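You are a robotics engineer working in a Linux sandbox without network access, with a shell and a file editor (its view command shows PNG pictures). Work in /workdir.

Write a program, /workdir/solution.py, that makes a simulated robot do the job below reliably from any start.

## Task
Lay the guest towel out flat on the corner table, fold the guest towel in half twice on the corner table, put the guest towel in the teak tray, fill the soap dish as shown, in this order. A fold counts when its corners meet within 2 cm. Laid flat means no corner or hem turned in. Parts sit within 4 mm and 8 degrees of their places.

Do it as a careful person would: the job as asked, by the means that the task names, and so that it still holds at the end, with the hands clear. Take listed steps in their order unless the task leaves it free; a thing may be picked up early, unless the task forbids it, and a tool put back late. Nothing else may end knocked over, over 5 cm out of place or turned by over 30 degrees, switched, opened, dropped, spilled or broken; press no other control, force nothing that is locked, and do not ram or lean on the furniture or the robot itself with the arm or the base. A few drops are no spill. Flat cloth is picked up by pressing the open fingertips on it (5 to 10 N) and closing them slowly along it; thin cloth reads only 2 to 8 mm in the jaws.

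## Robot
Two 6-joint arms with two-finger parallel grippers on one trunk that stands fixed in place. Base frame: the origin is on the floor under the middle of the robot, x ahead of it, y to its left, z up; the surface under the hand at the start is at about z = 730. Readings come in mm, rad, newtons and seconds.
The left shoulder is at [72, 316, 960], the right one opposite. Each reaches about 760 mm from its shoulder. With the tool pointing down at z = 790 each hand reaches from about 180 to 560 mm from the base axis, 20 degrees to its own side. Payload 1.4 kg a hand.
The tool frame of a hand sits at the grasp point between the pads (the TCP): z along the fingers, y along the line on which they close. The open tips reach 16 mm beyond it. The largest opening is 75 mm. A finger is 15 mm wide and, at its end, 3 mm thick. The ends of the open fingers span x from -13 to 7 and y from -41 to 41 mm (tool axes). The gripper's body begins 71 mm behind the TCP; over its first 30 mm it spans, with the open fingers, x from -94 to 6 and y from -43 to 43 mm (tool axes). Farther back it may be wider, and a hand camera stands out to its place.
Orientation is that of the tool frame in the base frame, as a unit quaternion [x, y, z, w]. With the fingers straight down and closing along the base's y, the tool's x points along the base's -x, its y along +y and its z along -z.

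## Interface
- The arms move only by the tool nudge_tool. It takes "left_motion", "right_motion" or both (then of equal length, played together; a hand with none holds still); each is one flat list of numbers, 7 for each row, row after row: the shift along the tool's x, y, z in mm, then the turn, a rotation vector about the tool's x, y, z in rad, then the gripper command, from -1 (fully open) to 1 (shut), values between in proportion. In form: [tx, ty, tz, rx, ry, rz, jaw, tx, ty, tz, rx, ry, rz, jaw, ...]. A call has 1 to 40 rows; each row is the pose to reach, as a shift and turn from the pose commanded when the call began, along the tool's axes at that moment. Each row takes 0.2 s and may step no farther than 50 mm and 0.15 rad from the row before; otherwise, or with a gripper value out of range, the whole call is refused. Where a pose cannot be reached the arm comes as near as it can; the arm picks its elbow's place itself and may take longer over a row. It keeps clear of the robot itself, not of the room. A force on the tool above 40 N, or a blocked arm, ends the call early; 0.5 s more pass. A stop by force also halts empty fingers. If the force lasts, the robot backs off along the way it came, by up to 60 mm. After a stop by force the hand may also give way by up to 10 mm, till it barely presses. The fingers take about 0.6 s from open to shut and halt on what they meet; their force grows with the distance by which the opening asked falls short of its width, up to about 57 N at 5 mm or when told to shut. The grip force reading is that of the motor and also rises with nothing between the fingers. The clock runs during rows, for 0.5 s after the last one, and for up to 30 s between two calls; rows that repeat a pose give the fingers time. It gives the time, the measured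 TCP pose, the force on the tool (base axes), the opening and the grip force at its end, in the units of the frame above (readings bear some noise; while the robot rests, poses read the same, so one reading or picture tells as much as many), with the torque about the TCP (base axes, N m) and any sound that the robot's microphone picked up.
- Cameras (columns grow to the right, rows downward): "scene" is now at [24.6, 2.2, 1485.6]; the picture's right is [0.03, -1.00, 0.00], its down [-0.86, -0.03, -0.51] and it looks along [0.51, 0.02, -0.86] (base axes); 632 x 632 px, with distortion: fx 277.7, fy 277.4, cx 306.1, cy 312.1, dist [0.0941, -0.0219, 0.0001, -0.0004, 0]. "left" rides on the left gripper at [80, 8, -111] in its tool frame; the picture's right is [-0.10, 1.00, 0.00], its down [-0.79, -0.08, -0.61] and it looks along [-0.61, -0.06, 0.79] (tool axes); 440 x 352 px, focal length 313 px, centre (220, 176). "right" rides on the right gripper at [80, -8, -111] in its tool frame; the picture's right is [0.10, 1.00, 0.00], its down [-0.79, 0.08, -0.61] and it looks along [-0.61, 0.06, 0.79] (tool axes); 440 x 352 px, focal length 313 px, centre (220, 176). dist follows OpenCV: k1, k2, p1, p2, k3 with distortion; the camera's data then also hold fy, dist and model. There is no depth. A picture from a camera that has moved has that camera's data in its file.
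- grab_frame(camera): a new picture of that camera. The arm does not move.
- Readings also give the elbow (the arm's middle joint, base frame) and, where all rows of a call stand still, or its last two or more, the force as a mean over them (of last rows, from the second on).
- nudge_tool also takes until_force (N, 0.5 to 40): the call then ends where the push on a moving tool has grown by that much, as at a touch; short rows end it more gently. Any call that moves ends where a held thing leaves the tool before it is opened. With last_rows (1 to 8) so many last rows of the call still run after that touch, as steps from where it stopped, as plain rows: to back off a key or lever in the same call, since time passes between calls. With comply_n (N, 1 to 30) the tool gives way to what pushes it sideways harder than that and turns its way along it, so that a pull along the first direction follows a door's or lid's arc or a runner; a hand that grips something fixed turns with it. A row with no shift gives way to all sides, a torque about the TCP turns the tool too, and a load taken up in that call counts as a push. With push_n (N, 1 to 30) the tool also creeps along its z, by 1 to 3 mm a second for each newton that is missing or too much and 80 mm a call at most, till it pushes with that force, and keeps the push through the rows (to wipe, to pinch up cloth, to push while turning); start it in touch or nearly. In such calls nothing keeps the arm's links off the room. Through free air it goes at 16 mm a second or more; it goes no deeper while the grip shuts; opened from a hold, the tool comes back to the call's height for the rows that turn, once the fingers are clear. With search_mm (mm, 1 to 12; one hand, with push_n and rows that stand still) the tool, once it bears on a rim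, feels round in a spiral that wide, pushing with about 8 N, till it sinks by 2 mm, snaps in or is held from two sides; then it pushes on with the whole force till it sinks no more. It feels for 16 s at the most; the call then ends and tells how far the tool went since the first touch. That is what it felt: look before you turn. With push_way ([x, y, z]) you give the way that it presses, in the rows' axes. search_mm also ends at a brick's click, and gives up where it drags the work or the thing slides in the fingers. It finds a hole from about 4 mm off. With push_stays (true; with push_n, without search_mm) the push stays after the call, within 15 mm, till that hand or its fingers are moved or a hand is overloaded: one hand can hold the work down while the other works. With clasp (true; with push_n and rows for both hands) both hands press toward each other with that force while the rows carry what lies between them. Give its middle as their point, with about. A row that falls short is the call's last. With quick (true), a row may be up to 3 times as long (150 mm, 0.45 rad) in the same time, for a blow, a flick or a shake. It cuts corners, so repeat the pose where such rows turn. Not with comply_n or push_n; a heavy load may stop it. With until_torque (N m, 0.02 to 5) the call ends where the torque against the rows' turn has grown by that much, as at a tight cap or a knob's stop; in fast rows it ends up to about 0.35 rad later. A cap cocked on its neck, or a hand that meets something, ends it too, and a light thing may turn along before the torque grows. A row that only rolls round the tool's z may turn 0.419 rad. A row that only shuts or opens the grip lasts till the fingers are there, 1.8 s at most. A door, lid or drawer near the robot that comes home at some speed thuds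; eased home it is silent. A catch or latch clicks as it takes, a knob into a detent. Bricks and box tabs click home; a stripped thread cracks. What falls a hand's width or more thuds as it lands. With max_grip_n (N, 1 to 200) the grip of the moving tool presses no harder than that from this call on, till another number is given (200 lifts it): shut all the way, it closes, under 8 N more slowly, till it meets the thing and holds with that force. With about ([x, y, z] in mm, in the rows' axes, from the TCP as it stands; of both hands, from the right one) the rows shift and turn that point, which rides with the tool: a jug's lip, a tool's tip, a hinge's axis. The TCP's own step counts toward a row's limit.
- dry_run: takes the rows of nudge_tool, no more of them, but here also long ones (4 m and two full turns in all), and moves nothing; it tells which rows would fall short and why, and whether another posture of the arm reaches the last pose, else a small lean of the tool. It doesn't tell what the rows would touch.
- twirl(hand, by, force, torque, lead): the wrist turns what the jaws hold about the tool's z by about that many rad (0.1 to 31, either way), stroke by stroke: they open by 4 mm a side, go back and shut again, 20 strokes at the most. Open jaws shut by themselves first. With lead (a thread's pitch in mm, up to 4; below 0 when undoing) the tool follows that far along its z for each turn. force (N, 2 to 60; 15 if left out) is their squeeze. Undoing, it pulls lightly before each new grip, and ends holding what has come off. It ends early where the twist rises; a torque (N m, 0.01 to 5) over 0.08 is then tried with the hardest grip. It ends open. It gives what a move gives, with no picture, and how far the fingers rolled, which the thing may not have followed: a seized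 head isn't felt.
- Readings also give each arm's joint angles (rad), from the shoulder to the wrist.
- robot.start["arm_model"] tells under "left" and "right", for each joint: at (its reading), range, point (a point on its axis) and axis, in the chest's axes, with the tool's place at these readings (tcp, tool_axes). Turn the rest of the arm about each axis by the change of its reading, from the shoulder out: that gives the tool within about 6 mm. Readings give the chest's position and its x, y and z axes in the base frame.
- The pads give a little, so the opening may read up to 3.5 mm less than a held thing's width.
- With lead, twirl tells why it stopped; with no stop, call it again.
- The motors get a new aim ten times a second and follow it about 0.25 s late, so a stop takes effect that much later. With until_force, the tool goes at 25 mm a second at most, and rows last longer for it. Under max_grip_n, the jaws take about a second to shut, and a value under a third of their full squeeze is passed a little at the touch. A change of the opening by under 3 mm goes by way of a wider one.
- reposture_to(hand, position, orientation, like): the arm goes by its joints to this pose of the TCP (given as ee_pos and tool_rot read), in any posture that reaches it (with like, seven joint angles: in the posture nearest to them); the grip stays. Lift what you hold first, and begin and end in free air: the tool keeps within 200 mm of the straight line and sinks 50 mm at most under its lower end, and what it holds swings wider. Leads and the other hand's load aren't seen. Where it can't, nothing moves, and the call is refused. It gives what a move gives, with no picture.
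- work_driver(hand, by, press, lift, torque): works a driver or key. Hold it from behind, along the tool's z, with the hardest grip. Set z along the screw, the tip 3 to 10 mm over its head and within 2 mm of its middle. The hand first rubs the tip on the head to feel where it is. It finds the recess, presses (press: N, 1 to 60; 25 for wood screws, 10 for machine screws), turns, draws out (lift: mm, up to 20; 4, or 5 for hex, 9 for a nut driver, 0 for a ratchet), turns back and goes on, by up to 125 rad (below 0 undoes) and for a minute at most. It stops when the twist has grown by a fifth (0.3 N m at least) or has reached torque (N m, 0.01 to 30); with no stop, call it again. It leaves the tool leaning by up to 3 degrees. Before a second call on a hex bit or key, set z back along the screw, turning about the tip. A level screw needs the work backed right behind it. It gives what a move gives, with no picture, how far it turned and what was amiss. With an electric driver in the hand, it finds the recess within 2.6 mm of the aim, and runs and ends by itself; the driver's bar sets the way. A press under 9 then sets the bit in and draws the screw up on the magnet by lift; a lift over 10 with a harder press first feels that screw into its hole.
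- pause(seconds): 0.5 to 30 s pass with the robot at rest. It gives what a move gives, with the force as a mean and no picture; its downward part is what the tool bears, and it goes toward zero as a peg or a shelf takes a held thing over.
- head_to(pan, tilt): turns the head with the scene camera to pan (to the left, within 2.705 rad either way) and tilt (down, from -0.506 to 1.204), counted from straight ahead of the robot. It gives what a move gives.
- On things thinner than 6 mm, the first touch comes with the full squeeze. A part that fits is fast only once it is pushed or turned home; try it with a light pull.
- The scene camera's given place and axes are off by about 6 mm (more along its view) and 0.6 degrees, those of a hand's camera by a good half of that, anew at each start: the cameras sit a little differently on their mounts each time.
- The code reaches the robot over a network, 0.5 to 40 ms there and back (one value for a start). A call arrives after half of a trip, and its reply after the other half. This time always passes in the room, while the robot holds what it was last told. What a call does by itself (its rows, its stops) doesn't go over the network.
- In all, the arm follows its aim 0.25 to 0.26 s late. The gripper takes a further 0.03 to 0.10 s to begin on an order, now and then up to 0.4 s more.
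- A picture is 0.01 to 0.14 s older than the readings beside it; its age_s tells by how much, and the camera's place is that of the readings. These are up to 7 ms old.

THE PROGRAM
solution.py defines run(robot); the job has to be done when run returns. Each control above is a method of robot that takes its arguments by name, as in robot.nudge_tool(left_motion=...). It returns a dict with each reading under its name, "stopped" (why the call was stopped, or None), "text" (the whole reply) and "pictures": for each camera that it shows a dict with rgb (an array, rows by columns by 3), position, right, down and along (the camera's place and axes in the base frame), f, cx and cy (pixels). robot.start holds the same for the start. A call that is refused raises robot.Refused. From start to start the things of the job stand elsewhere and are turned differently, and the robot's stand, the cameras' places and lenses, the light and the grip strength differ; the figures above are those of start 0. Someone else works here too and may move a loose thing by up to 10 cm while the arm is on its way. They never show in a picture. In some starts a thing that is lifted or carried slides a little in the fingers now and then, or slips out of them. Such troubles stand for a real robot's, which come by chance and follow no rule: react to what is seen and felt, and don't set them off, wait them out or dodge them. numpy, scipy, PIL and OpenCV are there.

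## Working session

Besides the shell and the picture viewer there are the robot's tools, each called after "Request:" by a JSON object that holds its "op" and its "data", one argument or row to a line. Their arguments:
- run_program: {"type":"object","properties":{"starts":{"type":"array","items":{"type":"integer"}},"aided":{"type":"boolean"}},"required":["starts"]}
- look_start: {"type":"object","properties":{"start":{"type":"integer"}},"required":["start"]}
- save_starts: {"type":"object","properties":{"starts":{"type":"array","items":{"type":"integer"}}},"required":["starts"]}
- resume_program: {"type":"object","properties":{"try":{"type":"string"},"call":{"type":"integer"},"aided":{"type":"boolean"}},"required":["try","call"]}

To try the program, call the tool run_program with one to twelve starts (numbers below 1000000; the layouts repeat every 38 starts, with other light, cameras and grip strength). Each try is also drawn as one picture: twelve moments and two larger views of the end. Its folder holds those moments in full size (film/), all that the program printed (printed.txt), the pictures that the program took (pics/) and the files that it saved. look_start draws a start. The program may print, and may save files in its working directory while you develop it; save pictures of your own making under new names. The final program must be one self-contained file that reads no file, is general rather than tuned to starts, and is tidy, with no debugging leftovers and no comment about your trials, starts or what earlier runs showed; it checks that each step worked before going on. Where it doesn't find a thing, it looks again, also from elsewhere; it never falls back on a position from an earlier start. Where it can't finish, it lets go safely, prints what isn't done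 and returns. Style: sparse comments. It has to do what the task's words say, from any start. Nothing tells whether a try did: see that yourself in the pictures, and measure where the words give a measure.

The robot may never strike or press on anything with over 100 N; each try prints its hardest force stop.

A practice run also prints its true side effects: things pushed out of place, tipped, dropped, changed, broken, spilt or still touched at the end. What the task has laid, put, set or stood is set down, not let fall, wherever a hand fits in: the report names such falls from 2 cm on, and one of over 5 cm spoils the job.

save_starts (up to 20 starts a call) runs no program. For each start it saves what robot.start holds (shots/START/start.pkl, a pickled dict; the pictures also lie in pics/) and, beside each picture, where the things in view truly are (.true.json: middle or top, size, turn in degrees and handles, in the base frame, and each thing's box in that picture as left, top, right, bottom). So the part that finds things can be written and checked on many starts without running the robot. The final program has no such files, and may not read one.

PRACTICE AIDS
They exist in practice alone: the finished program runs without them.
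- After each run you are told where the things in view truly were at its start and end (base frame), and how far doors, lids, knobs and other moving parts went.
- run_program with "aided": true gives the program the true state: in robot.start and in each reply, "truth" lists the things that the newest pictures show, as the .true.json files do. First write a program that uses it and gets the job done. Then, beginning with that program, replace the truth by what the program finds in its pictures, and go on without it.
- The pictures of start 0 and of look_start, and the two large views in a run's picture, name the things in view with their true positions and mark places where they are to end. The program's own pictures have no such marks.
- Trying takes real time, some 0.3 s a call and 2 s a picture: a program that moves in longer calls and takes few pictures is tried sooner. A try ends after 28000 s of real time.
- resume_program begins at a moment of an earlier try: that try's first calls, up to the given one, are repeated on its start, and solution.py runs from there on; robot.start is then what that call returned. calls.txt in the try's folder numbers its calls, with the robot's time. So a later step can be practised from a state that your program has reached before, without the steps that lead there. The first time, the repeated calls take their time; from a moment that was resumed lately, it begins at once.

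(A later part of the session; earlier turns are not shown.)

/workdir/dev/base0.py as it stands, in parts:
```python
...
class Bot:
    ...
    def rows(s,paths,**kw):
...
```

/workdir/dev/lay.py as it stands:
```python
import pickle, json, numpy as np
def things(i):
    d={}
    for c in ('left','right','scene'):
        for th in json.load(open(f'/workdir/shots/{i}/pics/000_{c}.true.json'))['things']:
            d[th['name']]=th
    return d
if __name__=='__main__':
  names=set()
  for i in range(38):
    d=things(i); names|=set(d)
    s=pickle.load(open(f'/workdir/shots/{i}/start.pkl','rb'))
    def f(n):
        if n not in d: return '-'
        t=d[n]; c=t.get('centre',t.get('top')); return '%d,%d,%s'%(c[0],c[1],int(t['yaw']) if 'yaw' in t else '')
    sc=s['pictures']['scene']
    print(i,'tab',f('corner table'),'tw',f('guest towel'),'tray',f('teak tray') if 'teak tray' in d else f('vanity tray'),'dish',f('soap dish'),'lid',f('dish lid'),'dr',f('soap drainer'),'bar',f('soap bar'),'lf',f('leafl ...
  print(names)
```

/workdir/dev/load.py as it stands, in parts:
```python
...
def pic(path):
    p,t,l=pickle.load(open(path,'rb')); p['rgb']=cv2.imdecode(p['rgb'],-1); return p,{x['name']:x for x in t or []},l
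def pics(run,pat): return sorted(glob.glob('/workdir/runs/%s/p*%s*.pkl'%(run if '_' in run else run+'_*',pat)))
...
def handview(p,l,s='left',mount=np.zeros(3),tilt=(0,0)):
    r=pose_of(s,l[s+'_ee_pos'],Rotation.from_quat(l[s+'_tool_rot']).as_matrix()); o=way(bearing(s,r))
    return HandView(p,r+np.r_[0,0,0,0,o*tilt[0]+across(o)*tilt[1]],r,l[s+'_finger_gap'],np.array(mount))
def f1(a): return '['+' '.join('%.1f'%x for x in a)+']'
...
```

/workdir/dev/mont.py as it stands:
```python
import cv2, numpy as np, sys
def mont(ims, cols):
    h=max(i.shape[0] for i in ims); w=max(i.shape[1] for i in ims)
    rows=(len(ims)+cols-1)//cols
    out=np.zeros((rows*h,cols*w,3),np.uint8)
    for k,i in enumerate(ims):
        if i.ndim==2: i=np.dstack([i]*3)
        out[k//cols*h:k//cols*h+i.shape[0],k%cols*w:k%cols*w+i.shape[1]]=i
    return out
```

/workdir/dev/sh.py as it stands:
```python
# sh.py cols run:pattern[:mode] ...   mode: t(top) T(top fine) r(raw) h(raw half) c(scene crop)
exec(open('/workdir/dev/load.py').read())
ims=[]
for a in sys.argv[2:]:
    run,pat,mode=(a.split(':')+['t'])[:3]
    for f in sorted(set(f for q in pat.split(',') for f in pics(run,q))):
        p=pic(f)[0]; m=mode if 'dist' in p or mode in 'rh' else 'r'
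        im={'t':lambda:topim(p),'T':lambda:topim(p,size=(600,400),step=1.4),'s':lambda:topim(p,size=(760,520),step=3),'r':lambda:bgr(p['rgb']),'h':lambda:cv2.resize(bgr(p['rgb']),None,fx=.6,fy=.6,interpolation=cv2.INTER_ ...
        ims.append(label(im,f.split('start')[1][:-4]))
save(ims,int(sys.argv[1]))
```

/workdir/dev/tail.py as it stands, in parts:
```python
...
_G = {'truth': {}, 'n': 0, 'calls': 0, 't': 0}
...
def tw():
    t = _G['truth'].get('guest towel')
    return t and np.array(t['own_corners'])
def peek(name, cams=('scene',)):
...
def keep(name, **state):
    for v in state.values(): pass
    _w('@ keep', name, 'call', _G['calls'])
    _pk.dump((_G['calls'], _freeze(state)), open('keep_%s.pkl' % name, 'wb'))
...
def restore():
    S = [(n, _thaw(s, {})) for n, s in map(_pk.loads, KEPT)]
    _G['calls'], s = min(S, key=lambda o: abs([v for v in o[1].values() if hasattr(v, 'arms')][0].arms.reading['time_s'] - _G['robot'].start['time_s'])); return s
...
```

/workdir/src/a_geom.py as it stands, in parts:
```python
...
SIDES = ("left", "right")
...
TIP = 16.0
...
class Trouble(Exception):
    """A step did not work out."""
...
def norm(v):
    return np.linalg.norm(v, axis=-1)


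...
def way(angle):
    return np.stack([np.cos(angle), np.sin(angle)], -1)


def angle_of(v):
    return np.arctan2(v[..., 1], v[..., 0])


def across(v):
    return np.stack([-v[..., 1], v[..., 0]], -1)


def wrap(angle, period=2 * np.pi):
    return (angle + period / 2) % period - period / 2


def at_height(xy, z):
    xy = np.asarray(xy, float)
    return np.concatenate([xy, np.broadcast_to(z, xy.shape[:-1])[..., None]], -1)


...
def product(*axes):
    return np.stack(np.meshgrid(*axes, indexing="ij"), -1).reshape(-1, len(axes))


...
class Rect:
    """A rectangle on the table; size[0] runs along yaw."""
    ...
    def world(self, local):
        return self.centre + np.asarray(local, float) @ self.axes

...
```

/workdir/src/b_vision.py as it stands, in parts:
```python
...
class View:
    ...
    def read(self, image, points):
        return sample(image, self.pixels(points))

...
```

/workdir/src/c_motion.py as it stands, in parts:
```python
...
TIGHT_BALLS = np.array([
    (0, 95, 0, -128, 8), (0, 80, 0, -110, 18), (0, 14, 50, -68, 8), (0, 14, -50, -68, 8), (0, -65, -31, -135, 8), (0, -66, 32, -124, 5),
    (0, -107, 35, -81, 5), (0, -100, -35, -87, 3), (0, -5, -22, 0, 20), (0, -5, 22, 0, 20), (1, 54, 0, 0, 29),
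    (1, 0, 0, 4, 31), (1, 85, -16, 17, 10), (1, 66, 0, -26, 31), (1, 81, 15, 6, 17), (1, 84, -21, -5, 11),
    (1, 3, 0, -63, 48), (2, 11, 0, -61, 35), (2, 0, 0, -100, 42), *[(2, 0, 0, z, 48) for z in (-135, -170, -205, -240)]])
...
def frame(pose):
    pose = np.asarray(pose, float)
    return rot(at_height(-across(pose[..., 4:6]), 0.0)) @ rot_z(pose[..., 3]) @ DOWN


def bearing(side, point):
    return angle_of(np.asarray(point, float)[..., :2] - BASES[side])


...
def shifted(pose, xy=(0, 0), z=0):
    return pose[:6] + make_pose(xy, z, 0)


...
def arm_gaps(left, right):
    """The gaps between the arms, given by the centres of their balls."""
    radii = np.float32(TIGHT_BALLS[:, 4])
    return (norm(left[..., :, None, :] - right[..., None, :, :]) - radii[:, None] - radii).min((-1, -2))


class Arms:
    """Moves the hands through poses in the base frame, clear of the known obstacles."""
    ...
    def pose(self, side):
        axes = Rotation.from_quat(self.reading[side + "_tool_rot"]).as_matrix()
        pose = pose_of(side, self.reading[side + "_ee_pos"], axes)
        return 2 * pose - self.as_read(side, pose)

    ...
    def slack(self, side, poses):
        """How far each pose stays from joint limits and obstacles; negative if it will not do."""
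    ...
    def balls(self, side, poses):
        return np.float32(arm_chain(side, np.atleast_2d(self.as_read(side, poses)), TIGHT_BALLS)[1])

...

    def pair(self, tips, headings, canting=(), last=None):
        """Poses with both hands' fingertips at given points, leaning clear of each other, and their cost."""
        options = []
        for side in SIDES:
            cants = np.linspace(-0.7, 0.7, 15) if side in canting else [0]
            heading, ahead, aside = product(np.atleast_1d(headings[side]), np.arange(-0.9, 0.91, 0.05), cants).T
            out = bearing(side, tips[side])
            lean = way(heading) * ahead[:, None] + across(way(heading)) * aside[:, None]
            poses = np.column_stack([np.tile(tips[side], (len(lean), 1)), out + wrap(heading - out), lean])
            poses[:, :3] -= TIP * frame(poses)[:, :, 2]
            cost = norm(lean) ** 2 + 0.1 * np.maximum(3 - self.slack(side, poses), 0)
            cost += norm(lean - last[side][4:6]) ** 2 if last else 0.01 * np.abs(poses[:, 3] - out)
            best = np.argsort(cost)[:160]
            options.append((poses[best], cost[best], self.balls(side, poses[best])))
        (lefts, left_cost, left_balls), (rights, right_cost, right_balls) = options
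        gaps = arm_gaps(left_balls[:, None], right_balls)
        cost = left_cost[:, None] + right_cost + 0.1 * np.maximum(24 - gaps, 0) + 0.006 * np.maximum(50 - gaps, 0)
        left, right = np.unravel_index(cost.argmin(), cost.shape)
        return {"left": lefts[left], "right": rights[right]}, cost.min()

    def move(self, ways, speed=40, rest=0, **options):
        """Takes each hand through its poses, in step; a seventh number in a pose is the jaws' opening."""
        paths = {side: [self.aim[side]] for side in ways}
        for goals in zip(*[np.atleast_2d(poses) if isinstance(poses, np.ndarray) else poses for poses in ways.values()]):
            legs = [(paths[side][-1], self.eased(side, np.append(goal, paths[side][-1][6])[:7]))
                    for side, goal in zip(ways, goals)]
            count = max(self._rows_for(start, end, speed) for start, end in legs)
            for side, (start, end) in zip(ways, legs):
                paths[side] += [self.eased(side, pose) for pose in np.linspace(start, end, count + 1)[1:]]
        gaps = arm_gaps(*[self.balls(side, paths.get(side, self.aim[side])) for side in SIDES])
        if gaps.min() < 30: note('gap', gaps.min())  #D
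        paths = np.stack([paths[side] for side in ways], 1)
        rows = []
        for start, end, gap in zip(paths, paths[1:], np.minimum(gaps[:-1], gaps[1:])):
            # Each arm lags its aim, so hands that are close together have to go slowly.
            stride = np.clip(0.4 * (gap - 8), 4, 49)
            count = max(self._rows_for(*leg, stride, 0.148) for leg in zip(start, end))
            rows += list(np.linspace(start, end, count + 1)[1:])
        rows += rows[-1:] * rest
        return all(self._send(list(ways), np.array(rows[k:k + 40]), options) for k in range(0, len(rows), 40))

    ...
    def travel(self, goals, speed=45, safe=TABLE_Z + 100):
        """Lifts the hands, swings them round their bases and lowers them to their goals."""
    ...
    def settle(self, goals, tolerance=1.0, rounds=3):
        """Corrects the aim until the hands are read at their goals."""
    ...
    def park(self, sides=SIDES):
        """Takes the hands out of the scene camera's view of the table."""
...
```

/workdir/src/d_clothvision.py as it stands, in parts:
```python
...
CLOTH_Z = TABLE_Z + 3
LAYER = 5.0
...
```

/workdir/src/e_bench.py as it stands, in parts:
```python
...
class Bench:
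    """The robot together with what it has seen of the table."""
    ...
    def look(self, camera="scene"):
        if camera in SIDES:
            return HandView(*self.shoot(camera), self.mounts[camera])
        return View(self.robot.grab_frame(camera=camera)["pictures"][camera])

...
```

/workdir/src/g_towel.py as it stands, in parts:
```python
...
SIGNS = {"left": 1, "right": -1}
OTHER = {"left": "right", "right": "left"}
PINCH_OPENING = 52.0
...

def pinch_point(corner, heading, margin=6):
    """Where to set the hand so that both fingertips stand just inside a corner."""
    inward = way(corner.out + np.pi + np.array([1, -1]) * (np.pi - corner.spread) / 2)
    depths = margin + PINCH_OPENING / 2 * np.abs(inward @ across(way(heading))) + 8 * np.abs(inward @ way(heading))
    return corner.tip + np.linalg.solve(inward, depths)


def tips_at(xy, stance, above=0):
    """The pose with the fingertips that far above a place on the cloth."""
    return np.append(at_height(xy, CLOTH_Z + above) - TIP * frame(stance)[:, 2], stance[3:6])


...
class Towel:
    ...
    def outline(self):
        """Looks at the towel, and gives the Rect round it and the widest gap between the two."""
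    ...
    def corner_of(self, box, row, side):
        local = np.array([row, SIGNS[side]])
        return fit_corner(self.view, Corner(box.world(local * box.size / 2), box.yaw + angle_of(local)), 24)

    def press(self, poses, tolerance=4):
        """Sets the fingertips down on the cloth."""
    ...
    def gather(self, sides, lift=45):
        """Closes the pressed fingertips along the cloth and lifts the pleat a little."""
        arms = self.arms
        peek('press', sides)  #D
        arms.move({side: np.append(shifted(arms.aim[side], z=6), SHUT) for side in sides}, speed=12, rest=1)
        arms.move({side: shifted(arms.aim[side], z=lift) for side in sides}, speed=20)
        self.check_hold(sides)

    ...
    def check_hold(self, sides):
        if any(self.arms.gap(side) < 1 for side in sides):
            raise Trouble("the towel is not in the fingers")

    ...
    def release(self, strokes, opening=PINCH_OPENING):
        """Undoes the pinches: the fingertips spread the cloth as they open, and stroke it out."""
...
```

```bash
cd /workdir; ls -la --time-style=+%H:%M dev/x{7,8,9,10,11,12,13,14}.py | awk '{print $5,$6,$7}'; ls -d --time-style=+%H:%M -l runs/02[1-9]* runs/03[0-4]* | awk '{print $6,$7}' | tr '\n' ' '; cat dev/x9.py dev/x10.py dev/x11.py | cut -c1-220
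```

```text
1499 03:44 dev/x10.py
2591 05:01 dev/x11.py
3111 04:13 dev/x12.py
5036 04:33 dev/x13.py
3625 04:25 dev/x14.py
688 02:34 dev/x7.py
1909 02:48 dev/x8.py
3001 03:57 dev/x9.py
03:19 runs/021_start17 03:21 runs/022_start17 03:23 runs/023_start17 03:30 runs/024_start17 03:36 runs/025_start17 03:41 runs/026_start17 03:44 runs/027_start17 03:47 runs/028_start17 03:56 runs/029_start17 04:04 runs/030_start17 04:13 runs/031_start17 04:15 runs/032_start17 04:24 runs/033_start17 04:31 runs/034_start17 def stripe(w,s,c,h,opening):
    a=w.arms; b=w.bench
    a.travel({s:np.append(make_pose(c,TOUCH_Z+28,h),opening)}); v=b.look(s)
    m=(1-v.colours['teal'])*ramp(v.light,-1.5,-1)*v.clear
    def sc(t):
        t=np.asarray(t)[...,None,:]; u,d=product(np.linspace(-45,45,19),[-16,-13,-7,-4,4,7,13,16]).T
        pts=c+way(h+t[...,1])*u[:,None]+across(way(h))*(d+t[...,0])[...,None]
        return (v.read(m,at_height(pts,738))*np.sign(10-abs(d))).mean(-1)
    T=product(np.arange(-35,36,2),np.arange(-3,4)*.05); t,val=climb(sc,T[sc(T).argmax()],[1,.02]); note('stripe',t[0],np.degrees(t[1]),val)
    return c+across(way(h))*t[0],h+t[1]

def pp(t):
    peek(t); K=tw(); pairs(t); print(t,'3-0',K[3]-K[0],'2-1',K[2]-K[1],'1-0',K[1]-K[0],'max',int(norm(K[:,None]-K).max()))
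def lay1(w,s,end,d,h,stops,tilt,lean,speed=20):
    a=w.arms; R0=frame(make_pose((0,0),0,h)); u=at_height(across(d),0.); n=at_height(across(way(h)),0.); W=[]
    for (gone,height) in stops:
        sl=1-height/stops[0][1]
        R=rot(u*sl*np.pi/2)@rot(-n*tilt)@rot(u*(lean-sl*np.pi/2))@R0
        tip=at_height(end+(gone-stops[-1][0])*d,CLOTH_Z+12+height); W.append(pose_of(s,tip-TIP*R[:,2],R))
    note('slack',a.slack(s,np.array(W)))
    up=shifted(W[0],z=15); first=up.copy(); first[:2]=(a.aim[s][:2]+up[:2])/2
    a.move({s:[first,up]},speed=30,rest=3); pp('up'); a.move({s:W},speed=speed,rest=1); pp('   down')
def experiment(robot):
    S=restore(); w=S['w']; a=w.arms; b=w.bench; site=w.site
    OFF,OP=32,75
    Q,o=w.quad(); c=np.mean([q.tip for q in Q.values()],0); h=angle_of(Q['near','left'].tip-Q['near','right'].tip)-np.pi/2
    s='right'; c,_=stripe(w,s,c,h,OP); d=site.axes[1]
    P=make_pose(c+OFF*way(h),TOUCH_Z-4,h); w.press({s:P},1.5); w.gather([s]); print(a.gap(s)); pp('held')
    LONG=list(trailing(230,320)); SHORT=[(0,245),(15,215),(60,160),(130,80),(195,0)]; COMB=[(0,245),(30,205),(130,185),(200,130),(270,55),(300,0)]
    LONG=list(trailing(220,290)); SHORT=[(0,235),(15,205),(60,150),(125,75),(190,0)]; MID=[(0,235),(30,205),(95,150),(165,75),(215,0)]
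    for name,st,lean in (('long',LONG,-.35),('short',SHORT,-.35),('mid',MID,-.35),('long',LONG,0),('short',SHORT,0),('mid',MID,0)):
        print(name,lean); lay1(w,s,site.world((-20,-220+st[-1][0])),d,site.yaw,st,0,lean)
    a.move({s:[np.append(shifted(a.aim[s],15*d,5),60),shifted(a.aim[s],35*d,75)]},speed=14); a.park(); pp('q')
    T=np.array(_G['truth']['guest towel']['corners']); T=T[np.argsort(T[:,0])][:2,:2]; T=T[np.argsort(T[:,1])]; h=angle_of(T[1]-T[0]); e=-across(way(h))
    P=make_pose(T.mean(0)+52*e,TOUCH_Z,h); a.travel({s:np.append(shifted(P,z=45),75)})
    w.press({s:P},1.5); w.gather([s]); print(a.gap(s)); pp('held')
    a.move({s:shifted(P,z=100)},speed=20,rest=2); pp('lift'); peek('lift',[s])
    a.move({s:[shifted(P,60*e,100),shifted(P,20*e,50),shifted(P,z=14)]},speed=15,rest=1); pp('set')
    a.move({s:[np.append(shifted(P,z=-2),0),np.append(shifted(P,-38*e,-2),75),shifted(P,-45*e,70)]},speed=12); a.park(); pp('t')
def pp(t):
    peek(t); K=tw(); pairs(t); print(t,'3-0',K[3]-K[0],'2-1',K[2]-K[1],'1-0',K[1]-K[0],'max',int(norm(K[:,None]-K).max()))
def lowtip(xy,z,h,d,lean,op):
    "pose with the lower fingertip at xy,z; fingers point along d"
    st=make_pose((0,0),0,h,lean*d); up=at_height(d*np.cos(lean),np.sin(lean))
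    return np.r_[at_height(xy,z)-TIP*frame(st)[:,2]+up*(op/2+3),st[3:],op]
def experiment(robot):
    S=restore(); w=S['w']; a=w.arms; b=w.bench; site=w.site
    s='right'; OP=50; LEAN=.85
    Q,o=w.quad(); n,f=Q['near',s].tip,Q['far',s].tip; h=angle_of(f-n); u=across(way(h)); mid=(n+f)/2+15*way(h)
    OP=64; a.travel({s:np.append(make_pose(mid+35*u,TOUCH_Z+35,h),OP)}); v=b.look(s)
    c=fit_corner(v,Q['far',s],27,z=738); note(c.tip-f,c.fit); mid+=c.tip-f
    w.press({s:make_pose(mid+(OP/2+6)*u,TOUCH_Z-4,h)},1.5); w.gather([s]); peek('d',[s]); print(a.gap(s)); pp('held')
    p0=mid
    a.move({s:[make_pose(p0+60*u,900,h,0*u),make_pose(p0+10*u,980,h,0*u)]},speed=20,rest=2); pp('up')
    K=tw(); end=K[K[:,2]<750].mean(0); d=(end[:2]-p0)@u; note('d',d)
    st=make_pose((0,0),0,h,-0.2*u)
    way_=[tips_at(p0+x*u,st,z) for x,z in ((d-230,190),(d-130,110),(d-88,50),(d-78,32))]
    note(a.slack(s,np.array(way_)))
    a.move({s:way_},speed=20,rest=2); pp('down'); peek('down',[s])
    a.grip([s],75,speed=12); peek('open',[s]); pp('open')
    a.move({s:[shifted(a.aim[s],50*u,0),shifted(a.aim[s],110*u,-5),shifted(a.aim[s],110*u,80)]},speed=15); peek('out',[s])
    a.park(); pp('q')
def stripe(w,s,c,h,opening):
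    a=w.arms; b=w.bench
    a.travel({s:np.append(make_pose(c,TOUCH_Z+28,h),opening)}); v=b.look(s)
    m=(1-v.colours['teal'])*ramp(v.light,-1.5,-1)*v.clear
    def sc(t):
        t=np.asarray(t)[...,None,:]; u,d=product(np.linspace(-45,45,19),[-16,-13,-7,-4,4,7,13,16]).T
        pts=c+way(h+t[...,1])*u[:,None]+across(way(h))*(d+t[...,0])[...,None]
        return (v.read(m,at_height(pts,738))*np.sign(10-abs(d))).mean(-1)
    T=product(np.arange(-35,36,2),np.arange(-3,4)*.05); t,val=climb(sc,T[sc(T).argmax()],[1,.02]); note('stripe',t[0],np.degrees(t[1]),val)
    return c+across(way(h))*t[0],h+t[1]
def pp(t):
    peek(t); K=tw(); pairs(t); print(t,'3-0',(K[3]-K[0])[:2],'2-1',(K[2]-K[1])[:2],'1-0',K[1]-K[0],'max',int(norm((K[:,None]-K)[...,:2 if K[:,2].max()<765 else 3]).max()))
def opts(a,side,xy,h):
    out=bearing(side,xy); k,ah,asd=product([0,np.pi],np.arange(-.7,.71,.05),[0]).T
    hd=out+wrap(h+k-out); P=np.column_stack([np.zeros((len(k),3)),hd,way(hd)*ah[:,None]+across(way(hd))*asd[:,None]])
    P[:,:3]=at_height(xy,729.)-TIP*frame(P)[:,:,2]; ok=a.slack(side,P)>0
    return P[ok],ah[ok]
def best(a,p,q,h,m=2):
    res=[]
    for s,t in (SIDES,SIDES[::-1]):
        (P,u),(Q,v)=opts(a,s,p,h),opts(a,t,q,h)
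        if not len(P) or not len(Q): continue
        _,A,r=arm_chain(s,P); _,B,_=arm_chain(t,Q)
        g=(norm(A[:,None,:,None]-B[None,:,None])-r[:,None]-r).min((2,3))
        c=np.maximum(abs(u)[:,None],abs(v))+.2*(abs(u)[:,None]+abs(v))+np.where(g<m,9,0)
        i,j=np.unravel_index(c.argmin(),c.shape)
        if c[i,j]<9: res.append((c[i,j],{s:P[i],t:Q[j]}))
    return min(res,key=lambda r:r[0])[1]
SHORT=[(0,240),(25,215),(75,160),(140,80),(200,0)]
def experiment(robot):
    S=restore(); w=S['w']; a=w.arms; b=w.bench; site=w.site
    OFF=VAR['off']; OP=75
    Q,o=w.quad(); c0=np.mean([q.tip for q in Q.values()],0); h=angle_of(Q['near','left'].tip-Q['near','right'].tip)-np.pi/2
    s='right'; c,hs=stripe(w,s,c0,h,OP); c=c+VAR.get('edge',12.5)*across(way(h)); d=site.axes[1]*VAR.get('dir',1)
    P=make_pose(c+OFF*way(h),TOUCH_Z-4,h); w.press({s:P},1.0); w.gather([s]); print(a.gap(s)); peek('held',[s])
    a.move({s:shifted(P,z=265)},speed=20,rest=2); pp('up'); peek('up',[s])
    for k in range(3):
        if k: a.move({s:[shifted(P,g*d,z+12) for g,z in SHORT[::-1]]+[shifted(P,z=265)]},speed=25,rest=2)
        a.move({s:[shifted(P,g*d,z+16) for g,z in SHORT]},speed=20,rest=1); pp('down')
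    a.move({s:[np.append(shifted(a.aim[s],15*d,5),60),shifted(a.aim[s],35*d,75)]},speed=14); a.park(); pp('q'); keep('q',w=w)
```

```bash
cd /workdir/dev; cat > t31.py <<'E'
exec(open('load.py').read())
for run,lo in ((a.split(':')[0],int(a.split(':')[1])) for a in sys.argv[1:]):
    for f in pics(run,'')[lo:]:
        p,t,l=pic(f)
        if 'guest towel' in t:
            print(f.split('/')[-2][:3],f.split('/')[-1][1:-4],str(np.array(t['guest towel']['own_corners']).astype(int).tolist()).replace(' ',''),[l[s+'_finger_gap'] for s in SIDES] if l else '')
E
python3 t31.py 052:0 050:0 | grep -v '_r'; cd ..; python3 dev/sh.py 4 052:press,held:r
```

```text
052 001_s [[289,254,733],[284,-243,743],[578,-247,733],[577,249,733]] 
052 006_l [[304,252,733],[312,-240,743],[604,-208,733],[595,221,733]] [55.9, 3.9]
052 007_l [[304,251,733],[312,-240,743],[604,-208,733],[595,221,733]] [55.8, 3.9]
052 008_l [[304,251,733],[312,-240,743],[604,-208,733],[595,221,733]] [55.8, 3.9]
052 009_l [[303,251,733],[312,-240,743],[604,-208,733],[595,221,733]] [55.8, 3.9]
052 010_l_press [[303,251,733],[312,-240,743],[604,-208,733],[595,221,733]] [55.8, 3.9]
052 011_l_held [[293,219,733],[302,-206,742],[594,-209,733],[589,222,733]] [7.0, 3.9]
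052 013_s_up [[271,31,765],[285,2,765],[569,-18,746],[562,-1,743]] [7.0, 3.7]
052 014_s_down230 [[271,-15,733],[277,-46,733],[570,-8,733],[567,3,737]] [7.0, 3.7]
052 015_s_down300 [[276,-6,734],[281,-27,733],[577,-5,733],[572,12,737]] [7.0, 3.7]
052 016_s_half [[276,-6,733],[281,-26,733],[577,-5,733],[572,12,737]] [60.2, 60.5]
052 017_s [[276,-6,733],[281,-26,733],[577,-5,733],[572,12,737]] [60.2, 60.5]
052 018_l [[276,-6,733],[281,-26,733],[577,-5,733],[572,12,737]] [74.1, 74.5]
052 020_l_press [[281,-1,733],[285,-22,733],[577,-5,733],[572,12,737]] [74.1, 74.5]
052 022_l_held [[318,9,734],[318,-11,733],[549,-9,733],[542,7,737]] [7.8, 9.0]
052 024_s_up [[407,13,789],[423,-18,756],[437,-20,753],[437,0,772]] [7.8, 8.7]
052 025_s_down120 [[397,14,733],[452,-21,733],[463,-22,739],[457,0,740]] [7.7, 8.7]
052 026_s_down200 [[415,17,733],[469,-15,734],[474,-18,740],[454,7,736]] [7.7, 8.7]
052 027_s_q [[428,18,733],[480,-16,734],[485,-20,740],[466,6,736]] [59.8, 60.5]
050 001_s [[275,-101,733],[299,-111,748],[551,-34,733],[534,-23,733]] 
050 002_l [[275,-101,733],[299,-111,748],[551,-34,733],[534,-23,733]] [74.5, 74.0]
050 004_l_press [[301,-99,734],[335,-101,745],[553,-30,733],[537,-19,733]] [74.5, 74.2]
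050 006_l_held [[338,-92,734],[372,-94,745],[524,-44,734],[516,-31,733]] [7.8, 11.1]
050 008_s_held [[338,-92,734],[372,-94,745],[524,-44,734],[516,-31,733]] [7.8, 11.1]
050 009_s_up [[384,-56,754],[362,-87,835],[414,-80,794],[408,-69,791]] [7.6, 11.1]
050 010_s_down120 [[371,-55,733],[306,-89,733],[400,-84,742],[400,-74,740]] [7.6, 11.1]
050 011_s_down200 [[435,-54,733],[324,-91,733],[407,-83,737],[406,-74,734]] [7.6, 11.1]
050 012_s_down150 [[430,-53,733],[324,-91,733],[403,-83,737],[400,-75,734]] [7.6, 11.1]
050 013_s_q [[435,-53,733],[329,-87,733],[407,-82,737],[404,-73,734]] [59.7, 59.7]
```

View /workdir/v/s.png

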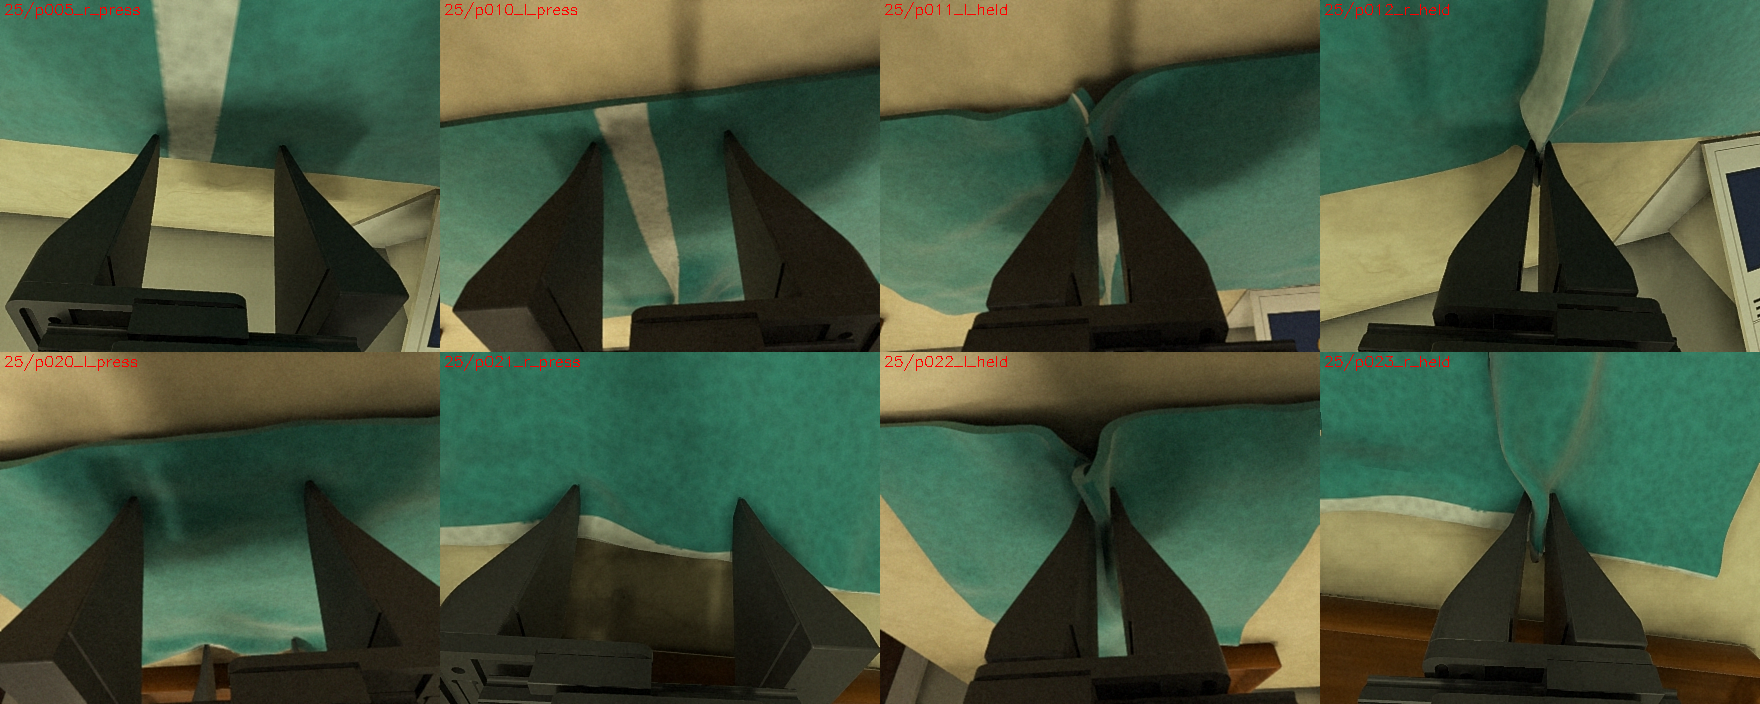

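```bash
cd /workdir/dev; cp ../src/h_fold.py old_h_fold.py; cat > t32.py <<'E'
exec(open('load.py').read())
class R: start=pickle.load(open(sorted(glob.glob('/workdir/shots/*/start.pkl'))[0],'rb'))
a=Arms(R)
TURNS=np.arange(-8,8)*np.pi/8
def grips(piece,sense,ins=32):
    O=[]
    for side in SIDES:
        loc=np.array([1,sense*SIGNS[side]]); xy=piece.world(loc*(piece.size/2-ins)); out=bearing(side,xy)
        H=out+wrap(piece.yaw+angle_of(loc)+TURNS-out)
        k,ah=product(range(16),np.arange(-.5,.85,.1)).T; k=k.astype(int)
        P=np.column_stack([np.tile(at_height(xy,CLOTH_Z-5),(len(k),1)),H[k],way(H[k])*ah[:,None]]); P[:,:3]-=TIP*frame(P)[:,:,2]
        ok=a.slack(side,P)>2; O.append((k[ok],P[ok],ah[ok]**2,H))
    C=np.full((16,16),9.)
    if len(O[0][0]) and len(O[1][0]):
        g=arm_gaps(a.balls('left',O[0][1])[:,None],a.balls('right',O[1][1]))
        c=O[0][2][:,None]+O[1][2]+.1*np.maximum(30-g,0)+.006*np.maximum(55-g,0)
        np.minimum.at(C,(O[0][0][:,None],O[1][0][None]),c)
    return C,O[0][3],O[1][3]
tc=.4*np.abs(wrap(TURNS,np.pi))
def plan(piece,goals):
    res=[]
    for sense in (1,-1):
        G=[(g,grips(g,sense)) for g in goals if np.cos(g.yaw)*sense>-.1]
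        for e in (0,np.pi):
            p=Rect(piece.centre,piece.yaw+e,piece.size); C,hl,hr=grips(p,sense)
            for g,(D,gl,gr) in G:
                th=wrap(g.yaw-p.yaw); T=C+D+(tc+9*(abs(gl-hl-th)>.1))[:,None]+tc+9*(abs(gr-hr-th)>.1)
                i,j=np.unravel_index(T.argmin(),T.shape)
                res.append((T[i,j],'s%d e%d goal%s %d pinch %.2f rel %.2f turns %d %d h %d %d'%(sense,np.degrees(wrap(p.yaw)),g.centre,np.degrees(g.yaw),C[i,j],D[i,j],*np.degrees([TURNS[i],TURNS[j],hl[i],hr[j]]))))
    return sorted(res)
if __name__=='__main__':
  for cx,cy in ((360,0),(360,-100),(430,45),(430,0),(430,-100),(476,0),(476,-100),(430,-260),(400,-360)):
    r=plan(Rect((cx,cy),np.pi/2,(500,300)),[Rect((cx+20,cy+y),t,(250,300)) for y in (-100,0,100) for t in (-.4,0,np.pi-.4,np.pi)])
    print(cx,cy,'%.2f'%r[0][0],r[0][1])
  for cx,cy in ((380,0),(380,-100),(450,0),(450,-60),(450,-120),(496,0),(496,-100),(450,-260)):
    for ts in ((-.4,0,np.pi-.4,np.pi),(np.pi/2,-np.pi/2)):
        r=plan(Rect((cx,cy),np.pi/2,(300,250)),[Rect((cx,cy+y),t,(150,250)) for y in (-70,70) for t in ts])
        print(cx,cy,'%.2f'%r[0][0],r[0][1])
E
time python3 t32.py
```

```text
360 0 0.27 s-1 e90 goal[380. 100.] 180 pinch 0.11 rel 0.01 turns -157 -180 h -112 -45
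360 -100 0.14 s-1 e90 goal[ 380. -100.] 180 pinch 0.10 rel 0.04 turns -180 -180 h -135 -45
430 45 0.41 s-1 e-90 goal[450.  45.] 157 pinch 0.26 rel 0.00 turns -180 157 h 45 112
430 0 0.76 s-1 e90 goal[450. 100.] 157 pinch 0.43 rel 0.01 turns 0 -45 h 45 90
430 -100 0.41 s-1 e90 goal[ 450. -100.] 157 pinch 0.25 rel 0.00 turns -157 -180 h -112 -45
476 0 1.20 s-1 e90 goal[496. 100.] 157 pinch 0.72 rel 0.00 turns -22 -45 h 22 90
476 -100 0.69 s-1 e90 goal[496.   0.] 157 pinch 0.37 rel 0.01 turns -22 157 h 22 -67
430 -260 0.76 s-1 e90 goal[ 450. -160.] 157 pinch 0.29 rel 0.00 turns -112 -180 h -67 -45
400 -360 0.96 s-1 e90 goal[ 420. -260.] 180 pinch 0.49 rel 0.00 turns -112 -180 h -67 -45
380 0 0.48 s-1 e90 goal[380. -70.] 180 pinch 0.28 rel 0.20 turns -180 -180 h -135 -45
380 0 0.08 s-1 e-90 goal[380. -70.] -90 pinch 0.04 rel 0.04 turns 0 0 h -134 -45
380 -100 0.50 s-1 e90 goal[380. -30.] 180 pinch 0.31 rel 0.20 turns -180 -180 h -135 -45
380 -100 0.15 s-1 e90 goal[380. -30.] -90 pinch 0.09 rel 0.06 turns 0 0 h 45 134
450 0 0.80 s-1 e90 goal[450. -70.] 157 pinch 0.31 rel 0.02 turns -135 157 h -90 -67
450 0 0.44 s-1 e-90 goal[450. -70.] -90 pinch 0.14 rel 0.14 turns -180 -22 h 44 -67
450 -60 0.65 s1 e90 goal[450.  10.] 0 pinch 0.55 rel 0.10 turns -180 0 h -45 45
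450 -60 0.50 s-1 e90 goal[450.  10.] 90 pinch 0.09 rel 0.09 turns 45 -180 h 90 -44
450 -120 0.58 s1 e90 goal[450. -50.] 0 pinch 0.49 rel 0.09 turns -180 0 h -45 45
450 -120 0.63 s-1 e90 goal[450. -50.] 90 pinch 0.16 rel 0.16 turns 45 -180 h 89 -44
496 0 0.95 s-1 e-90 goal[496.  70.] 157 pinch 0.32 rel 0.00 turns -157 112 h 67 67
496 0 1.27 s-1 e-90 goal[496. -70.] -90 pinch 0.32 rel 0.32 turns -157 112 h 67 67
496 -100 0.96 s1 e90 goal[496. -30.] 0 pinch 0.71 rel 0.09 turns -180 22 h -45 67
496 -100 1.39 s1 e90 goal[ 496. -170.] 90 pinch 0.72 rel 0.67 turns -180 0 h -45 44
450 -260 0.99 s1 e90 goal[ 450. -190.] 0 pinch 0.27 rel 0.25 turns -67 0 h 67 45
450 -260 0.83 s1 e90 goal[ 450. -190.] 90 pinch 0.26 rel 0.26 turns 45 0 h -180 45
real	0m40.873s
user	0m28.744s
sys	0m5.008s
```

```bash
cd /workdir; python3 - <<'E'
c=open('src/c_motion.py').read()
i=c.index('    def pair('); j=c.index('    def move(')
c=c[:i]+'''    def pair(self, tips, headings, level=True, last=None):
        """Poses with both hands' fingertips at given points, leaning clear of each other, and their cost.

        Each hand prefers the first of its headings. Level hands have their two fingertips at one height.
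        """
        options = []
        for side in SIDES:
            choices, leans = np.atleast_1d(headings[side]), np.arange(-1.2, 1.21, 0.05 if level else 0.1)
            heading, ahead, aside = product(choices, leans, [0] if level else leans).T
            out = bearing(side, tips[side])
            lean = way(heading) * ahead[:, None] + across(way(heading)) * aside[:, None]
            poses = np.column_stack([np.tile(tips[side], (len(lean), 1)), out + wrap(heading - out), lean])
            poses[:, :3] -= TIP * frame(poses)[:, :, 2]
            cost = norm(lean) ** 2 + 0.3 * np.abs(heading - choices[0]) + 0.1 * np.maximum(6 - self.slack(side, poses), 0)
            if last:
                cost += norm(lean - last[side][4:6]) ** 2
            best = np.argsort(cost)[:120]
            options.append((poses[best], cost[best], self.balls(side, poses[best])))
        (lefts, left_cost, left_balls), (rights, right_cost, right_balls) = options
        gaps = arm_gaps(left_balls[:, None], right_balls)
        cost = left_cost[:, None] + right_cost + 0.1 * np.maximum(30 - gaps, 0) + 0.008 * np.maximum(60 - gaps, 0)
        left, right = np.unravel_index(cost.argmin(), cost.shape)
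        return {"left": lefts[left], "right": rights[right]}, cost.min()

'''+c[j:]
c=c.replace('''    radii = np.float32(TIGHT_BALLS[:, 4])
    return (norm(left[..., :, None, :] - right[..., None, :, :]) - radii[:, None] - radii).min((-1, -2))''','''    radii = np.float32(TIGHT_BALLS[:, 4])
    squares = sum((left[..., :, None, axis] - right[..., None, :, axis]) ** 2 for axis in range(3))
    return (np.sqrt(squares) - (radii[:, None] + radii)).min((-1, -2))''')
open('src/c_motion.py','w').write(c)
g=open('src/g_towel.py').read()
g=g.replace("def pinch_point(corner, heading, margin=6):","def pinch_point(corner, heading, margin=6, opening=PINCH_OPENING):").replace("margin + PINCH_OPENING / 2 *","margin + opening / 2 *")
open('src/g_towel.py','w').write(g)
E
cat > src/h_fold.py <<'E'
# ---------------------------------------------------------------- folding

def tips_of(pose):
    return pose[:3] + TIP * frame(pose)[:, 2]


class Folder(Towel):
    """Folds the towel by lifting one end, trailing the other half under it and setting corner on corner."""

    def follow(self, ends, stops, last=None, **options):
        """Carries the fingertips through (shift, height) stops from their ends, then on to the last poses."""
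        poses = [self.arms.aim]
        for shift, height in stops:
            tips = {side: at_height(ends[side] + shift, CLOTH_Z + height) for side in SIDES}
            pair, cost = self.arms.pair(tips, {side: poses[-1][side][3] for side in SIDES}, False, poses[-1])
            if cost > 4: note('pair cost', cost, shift, height)  #D
            poses.append(pair)
        poses += [last] if last else []
        self.arms.move({side: [pair[side] for pair in poses[1:]] for side in SIDES}, **options)
        self.check_hold(SIDES)

    def choose_end(self, piece):
        """The way to the end of the piece that is easier to take, its corners and the hands' stances there."""
        options = []
        for end, sense in product([1, -1], [1, -1]):
            corners = {side: self.corner_of(piece, end, side if sense > 0 else OTHER[side]) for side in SIDES}
            forward = angle_of(end * piece.axes[0])
            headings = {side: forward + wrap(corners[side].out - forward) * np.linspace(1, -1, 7) for side in SIDES}
            tips = {side: at_height(corner.tip - 45 * way(corner.out), CLOTH_Z - 8) for side, corner in corners.items()}
            options.append((*self.arms.pair(tips, headings), way(forward), corners))
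        note('ends', [round(o[1], 2) for o in options])  #D
        stances, _, forward, corners = min(options, key=lambda option: option[1])
        return forward, corners, stances

    def take_corners(self, corners, stances, margin, opening, z):
        """Pinches two corners; gives the corners and the places of the fingertips as each hand sees them."""
        arms = self.arms
        over = {side: tips_at(pinch_point(corner, stances[side][3], margin, opening), stances[side], 32)
                for side, corner in corners.items()}
        arms.travel({side: np.append(shifted(pose, (0, SIGNS[side] * 70), 20), opening) for side, pose in over.items()})
        arms.move(over, speed=25, rest=1)
        seen = {side: fit_corner(self.bench.look(side), corners[side], 36, z) for side in SIDES}
        note('take', *[(seen[s].tip - corners[s].tip, int(100 * seen[s].fit)) for s in SIDES])  #D
        if min(corner.fit for corner in seen.values()) < 0.15:
            raise Trouble("the towel's corner is not where it was")
        ends = {side: pinch_point(seen[side], stances[side][3], margin, opening) for side in SIDES}
        self.press({side: tips_at(ends[side], stances[side]) for side in SIDES}, 3)
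        ends = {side: tips_of(arms.pose(side))[:2] for side in SIDES}
        self.gather(SIDES)
        return seen, ends

    def fold(self, piece, layers):
        """Halves the piece's first dimension."""
        arms, z = self.arms, CLOTH_Z + (layers - 1) * LAYER / 2
        margin, opening = (6, PINCH_OPENING) if layers == 1 else (14, 64)
        forward, corners, stances = self.choose_end(piece)
        seen, ends = self.take_corners(corners, stances, margin, opening, z)
        pp('held')  #D
        ears = {side: seen[side].tip - ends[side] for side in SIDES}
        half = piece.size[0] / 2
        upper = half - np.mean([ear @ forward for ear in ears.values()])
        hanging = half + upper
        self.follow(ends, [(-0.1 * hanging * forward, 0.4 * hanging), (0, 0.8 * hanging), (15 * forward, hanging + 12)], speed=30, rest=3)
        pp('up')  #D
        stops = [(0.35 * hanging - 15, 0.85 * hanging), (0.72 * hanging - 15, 0.55 * hanging), (0.7 * hanging - 15, 0.85 * upper)]
        self.follow(ends, [(-back * forward, height) for back, height in stops], speed=22)
        pp('back')  #D
        self.follow(ends, [(-0.85 * upper * forward, 0.88 * upper), (-0.45 * upper * forward, 0.62 * upper + 8)], speed=20, rest=1)
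        pp('mid')  #D
        lower = {side: fit_corner(self.bench.look(side), seen[side], 54, z) for side in SIDES}
        note('lower', *[(lower[s].tip - seen[s].tip, int(100 * lower[s].fit)) for s in SIDES])  #D
        ends = {side: lower[side].tip - ears[side] for side in SIDES}
        down = {side: tips_at(ends[side], stances[side], 4 + 2 * layers * LAYER) for side in SIDES}
        self.follow(ends, [(-0.16 * upper * forward, 0.3 * upper + 10)], down, speed=15, rest=1)
        arms.settle(down, 2, 2)
        pp('down'); peek('down', SIDES)  #D
        self.release({side: 6 * way(lower[side].out) for side in SIDES}, opening)
        peek('free', SIDES)  #D
        arms.move({side: shifted(arms.aim[side], (0, SIGNS[side] * 70)) for side in SIDES})


E
cat > dev/x23.py <<'E'
def experiment(robot):
    w=restore()['w']; w.__class__=Folder; a=w.arms
    box,_=w.outline(); w.fold(Rect(box.centre,box.yaw+np.pi/2,box.size[::-1]),1)
    box,_=w.outline(); pp('half'); keep('half',w=w); w.fold(box,2); w.outline(); pp('q'); keep('q',w=w)
E
cat >> dev/tail.py <<'E'
def pp(t):
    if not _G['aided']: return
    peek(t); K=tw(); f=lambda i,j:str((K[i]-K[j]).astype(int).tolist()).replace(' ',''); d=lambda i,j:int(norm((K[i]-K[j])[:2]))
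    if d(1,0)<150: print(t,f(1,0),f(2,3),*([f(3,0),f(2,1),'=',max(d(1,0),d(2,3),d(3,0),d(2,1))] if norm(K[3]-K[0])<120 else []))
E
cat > dev/t33.py <<'E'
exec(open('load.py').read())
st=pickle.load(open(sorted(glob.glob('/workdir/shots/*/start.pkl'))[0],'rb'))
class R: start=st
LOG=[]
def note(*a): LOG.append(a)
def pp(t): LOG.append((t,))
def peek(*a): pass
def send(self,sides,rows,o):
    for s,g in zip(sides,rows[-1]): self.aim[s]=g
    sl=min(self.slack(s,rows[:,k,:6]).min() for k,s in enumerate(sides))
    if sl<-1: LOG.append(('slack',sl))
    self.n+=len(rows); return True
def fit_corner(v,c,*a,**k): c.fit=1; return c
for cx,cy in ((360,0),(360,-100),(430,45),(430,0),(430,-100),(476,0),(476,-100),(430,-260),(400,-360)):
  for piece,l in ((Rect((cx,cy),np.pi/2,(500,300)),1),(Rect((cx,cy+(125 if cy<=0 else -125)),0,(300,250)),2)):
    b=Bench(R); a=b.arms; a._send=send.__get__(a); a.pose=lambda s:a.aim[s][:6]; a.adrift=set(); a.n=0; a.park(); b.look=lambda *a:None; LOG.clear(); a.n=0
    w=Folder(b,None); t=time.time(); w.fold(piece,l); h=np.degrees([a.aim[s][3:6] for s in SIDES]).astype(int).tolist(); a.park()
    print(cx,cy,l,h,a.n,'%.0fs'%(time.time()-t),*[x[0] if len(x)==1 else '%s %d'%x[:2] if x[0] in('gap','slack','pair cost') else min(x[1]) if x[0]=='ends' else '' for x in LOG])
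E
cd dev; python3 t33.py
```

```text
360 0 1 [[45, 0, 0], [120, -7, 20]] 249 1s 0.2  held gap 19 up back mid  down gap 9 gap 9
360 0 2 [[45, -2, -2], [-30, 17, -2]] 136 1s 0.17  held up back mid  down
360 -100 1 [[45, 0, 0], [135, -16, 16]] 198 1s 0.16  held up back mid  down gap 18 gap 18
360 -100 2 [[45, -4, -4], [-45, -6, 6]] 140 1s 0.03  held up back mid  down
430 45 1 [[-135, -16, -19], [-90, 0, 8]] 251 1s 0.61 gap 29  gap 29 gap 29 held gap 29 up back mid  down gap 13 gap 13
430 45 2 [[15, 27, 3], [-45, 4, -2]] 128 1s 0.36  held up back mid  down
430 0 1 [[45, 6, 6], [105, -8, 30]] 294 1s 0.72 gap 9  gap 9 gap 15 gap 26 gap 8 held gap 8 up back mid  gap 16 down gap 16 gap -26 gap -26
430 0 2 [[45, 2, 0], [0, 34, 2]] 128 1s 0.49  held up back mid  down
430 -100 1 [[89, 0, -14], [135, -2, 2]] 234 1s 0.41  held gap 29 up back mid  down gap 1 gap 1
430 -100 2 [[45, 8, 5], [-14, 19, -1]] 152 1s 0.34 gap 27  gap 27 gap 27 gap 27 gap 27 held gap 27 up back mid  gap 27 down gap 27
476 0 1 [[104, 6, -13], [105, -9, 38]] 321 1s 0.98  held up pair cost 4 pair cost 4 gap 9 back gap 5 slack -11 mid  down
476 0 2 [[45, 15, 12], [29, 32, 17]] 116 1s 0.84  held up back mid  down
476 -100 1 [[105, 8, -30], [135, -18, 18]] 351 1s 1.32  held gap 27 slack -11 up pair cost 4 pair cost 4 gap 15 back gap 10 mid  gap 7 slack -8 down
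476 -100 2 [[14, 25, 3], [0, 31, 0]] 150 1s 0.77 gap 27  gap 27 held up back mid  gap 26 gap 26 gap 26 down gap 26
430 -260 1 [[60, -7, -12], [44, 15, 15]] 196 1s 0.56  held up gap 19 back mid  down
430 -260 2 [[0, 37, -2], [-45, 2, 0]] 128 1s 0.54  held up back mid  down
400 -360 1 [[44, -14, -14], [45, 8, 8]] 212 1s 0.65  held up pair cost 4 gap 9 slack -4 back mid  down
400 -360 2 [[-180, -5, 2], [-135, 4, 6]] 208 1s 0.52  held up slack -15 slack -19 back mid  down
```

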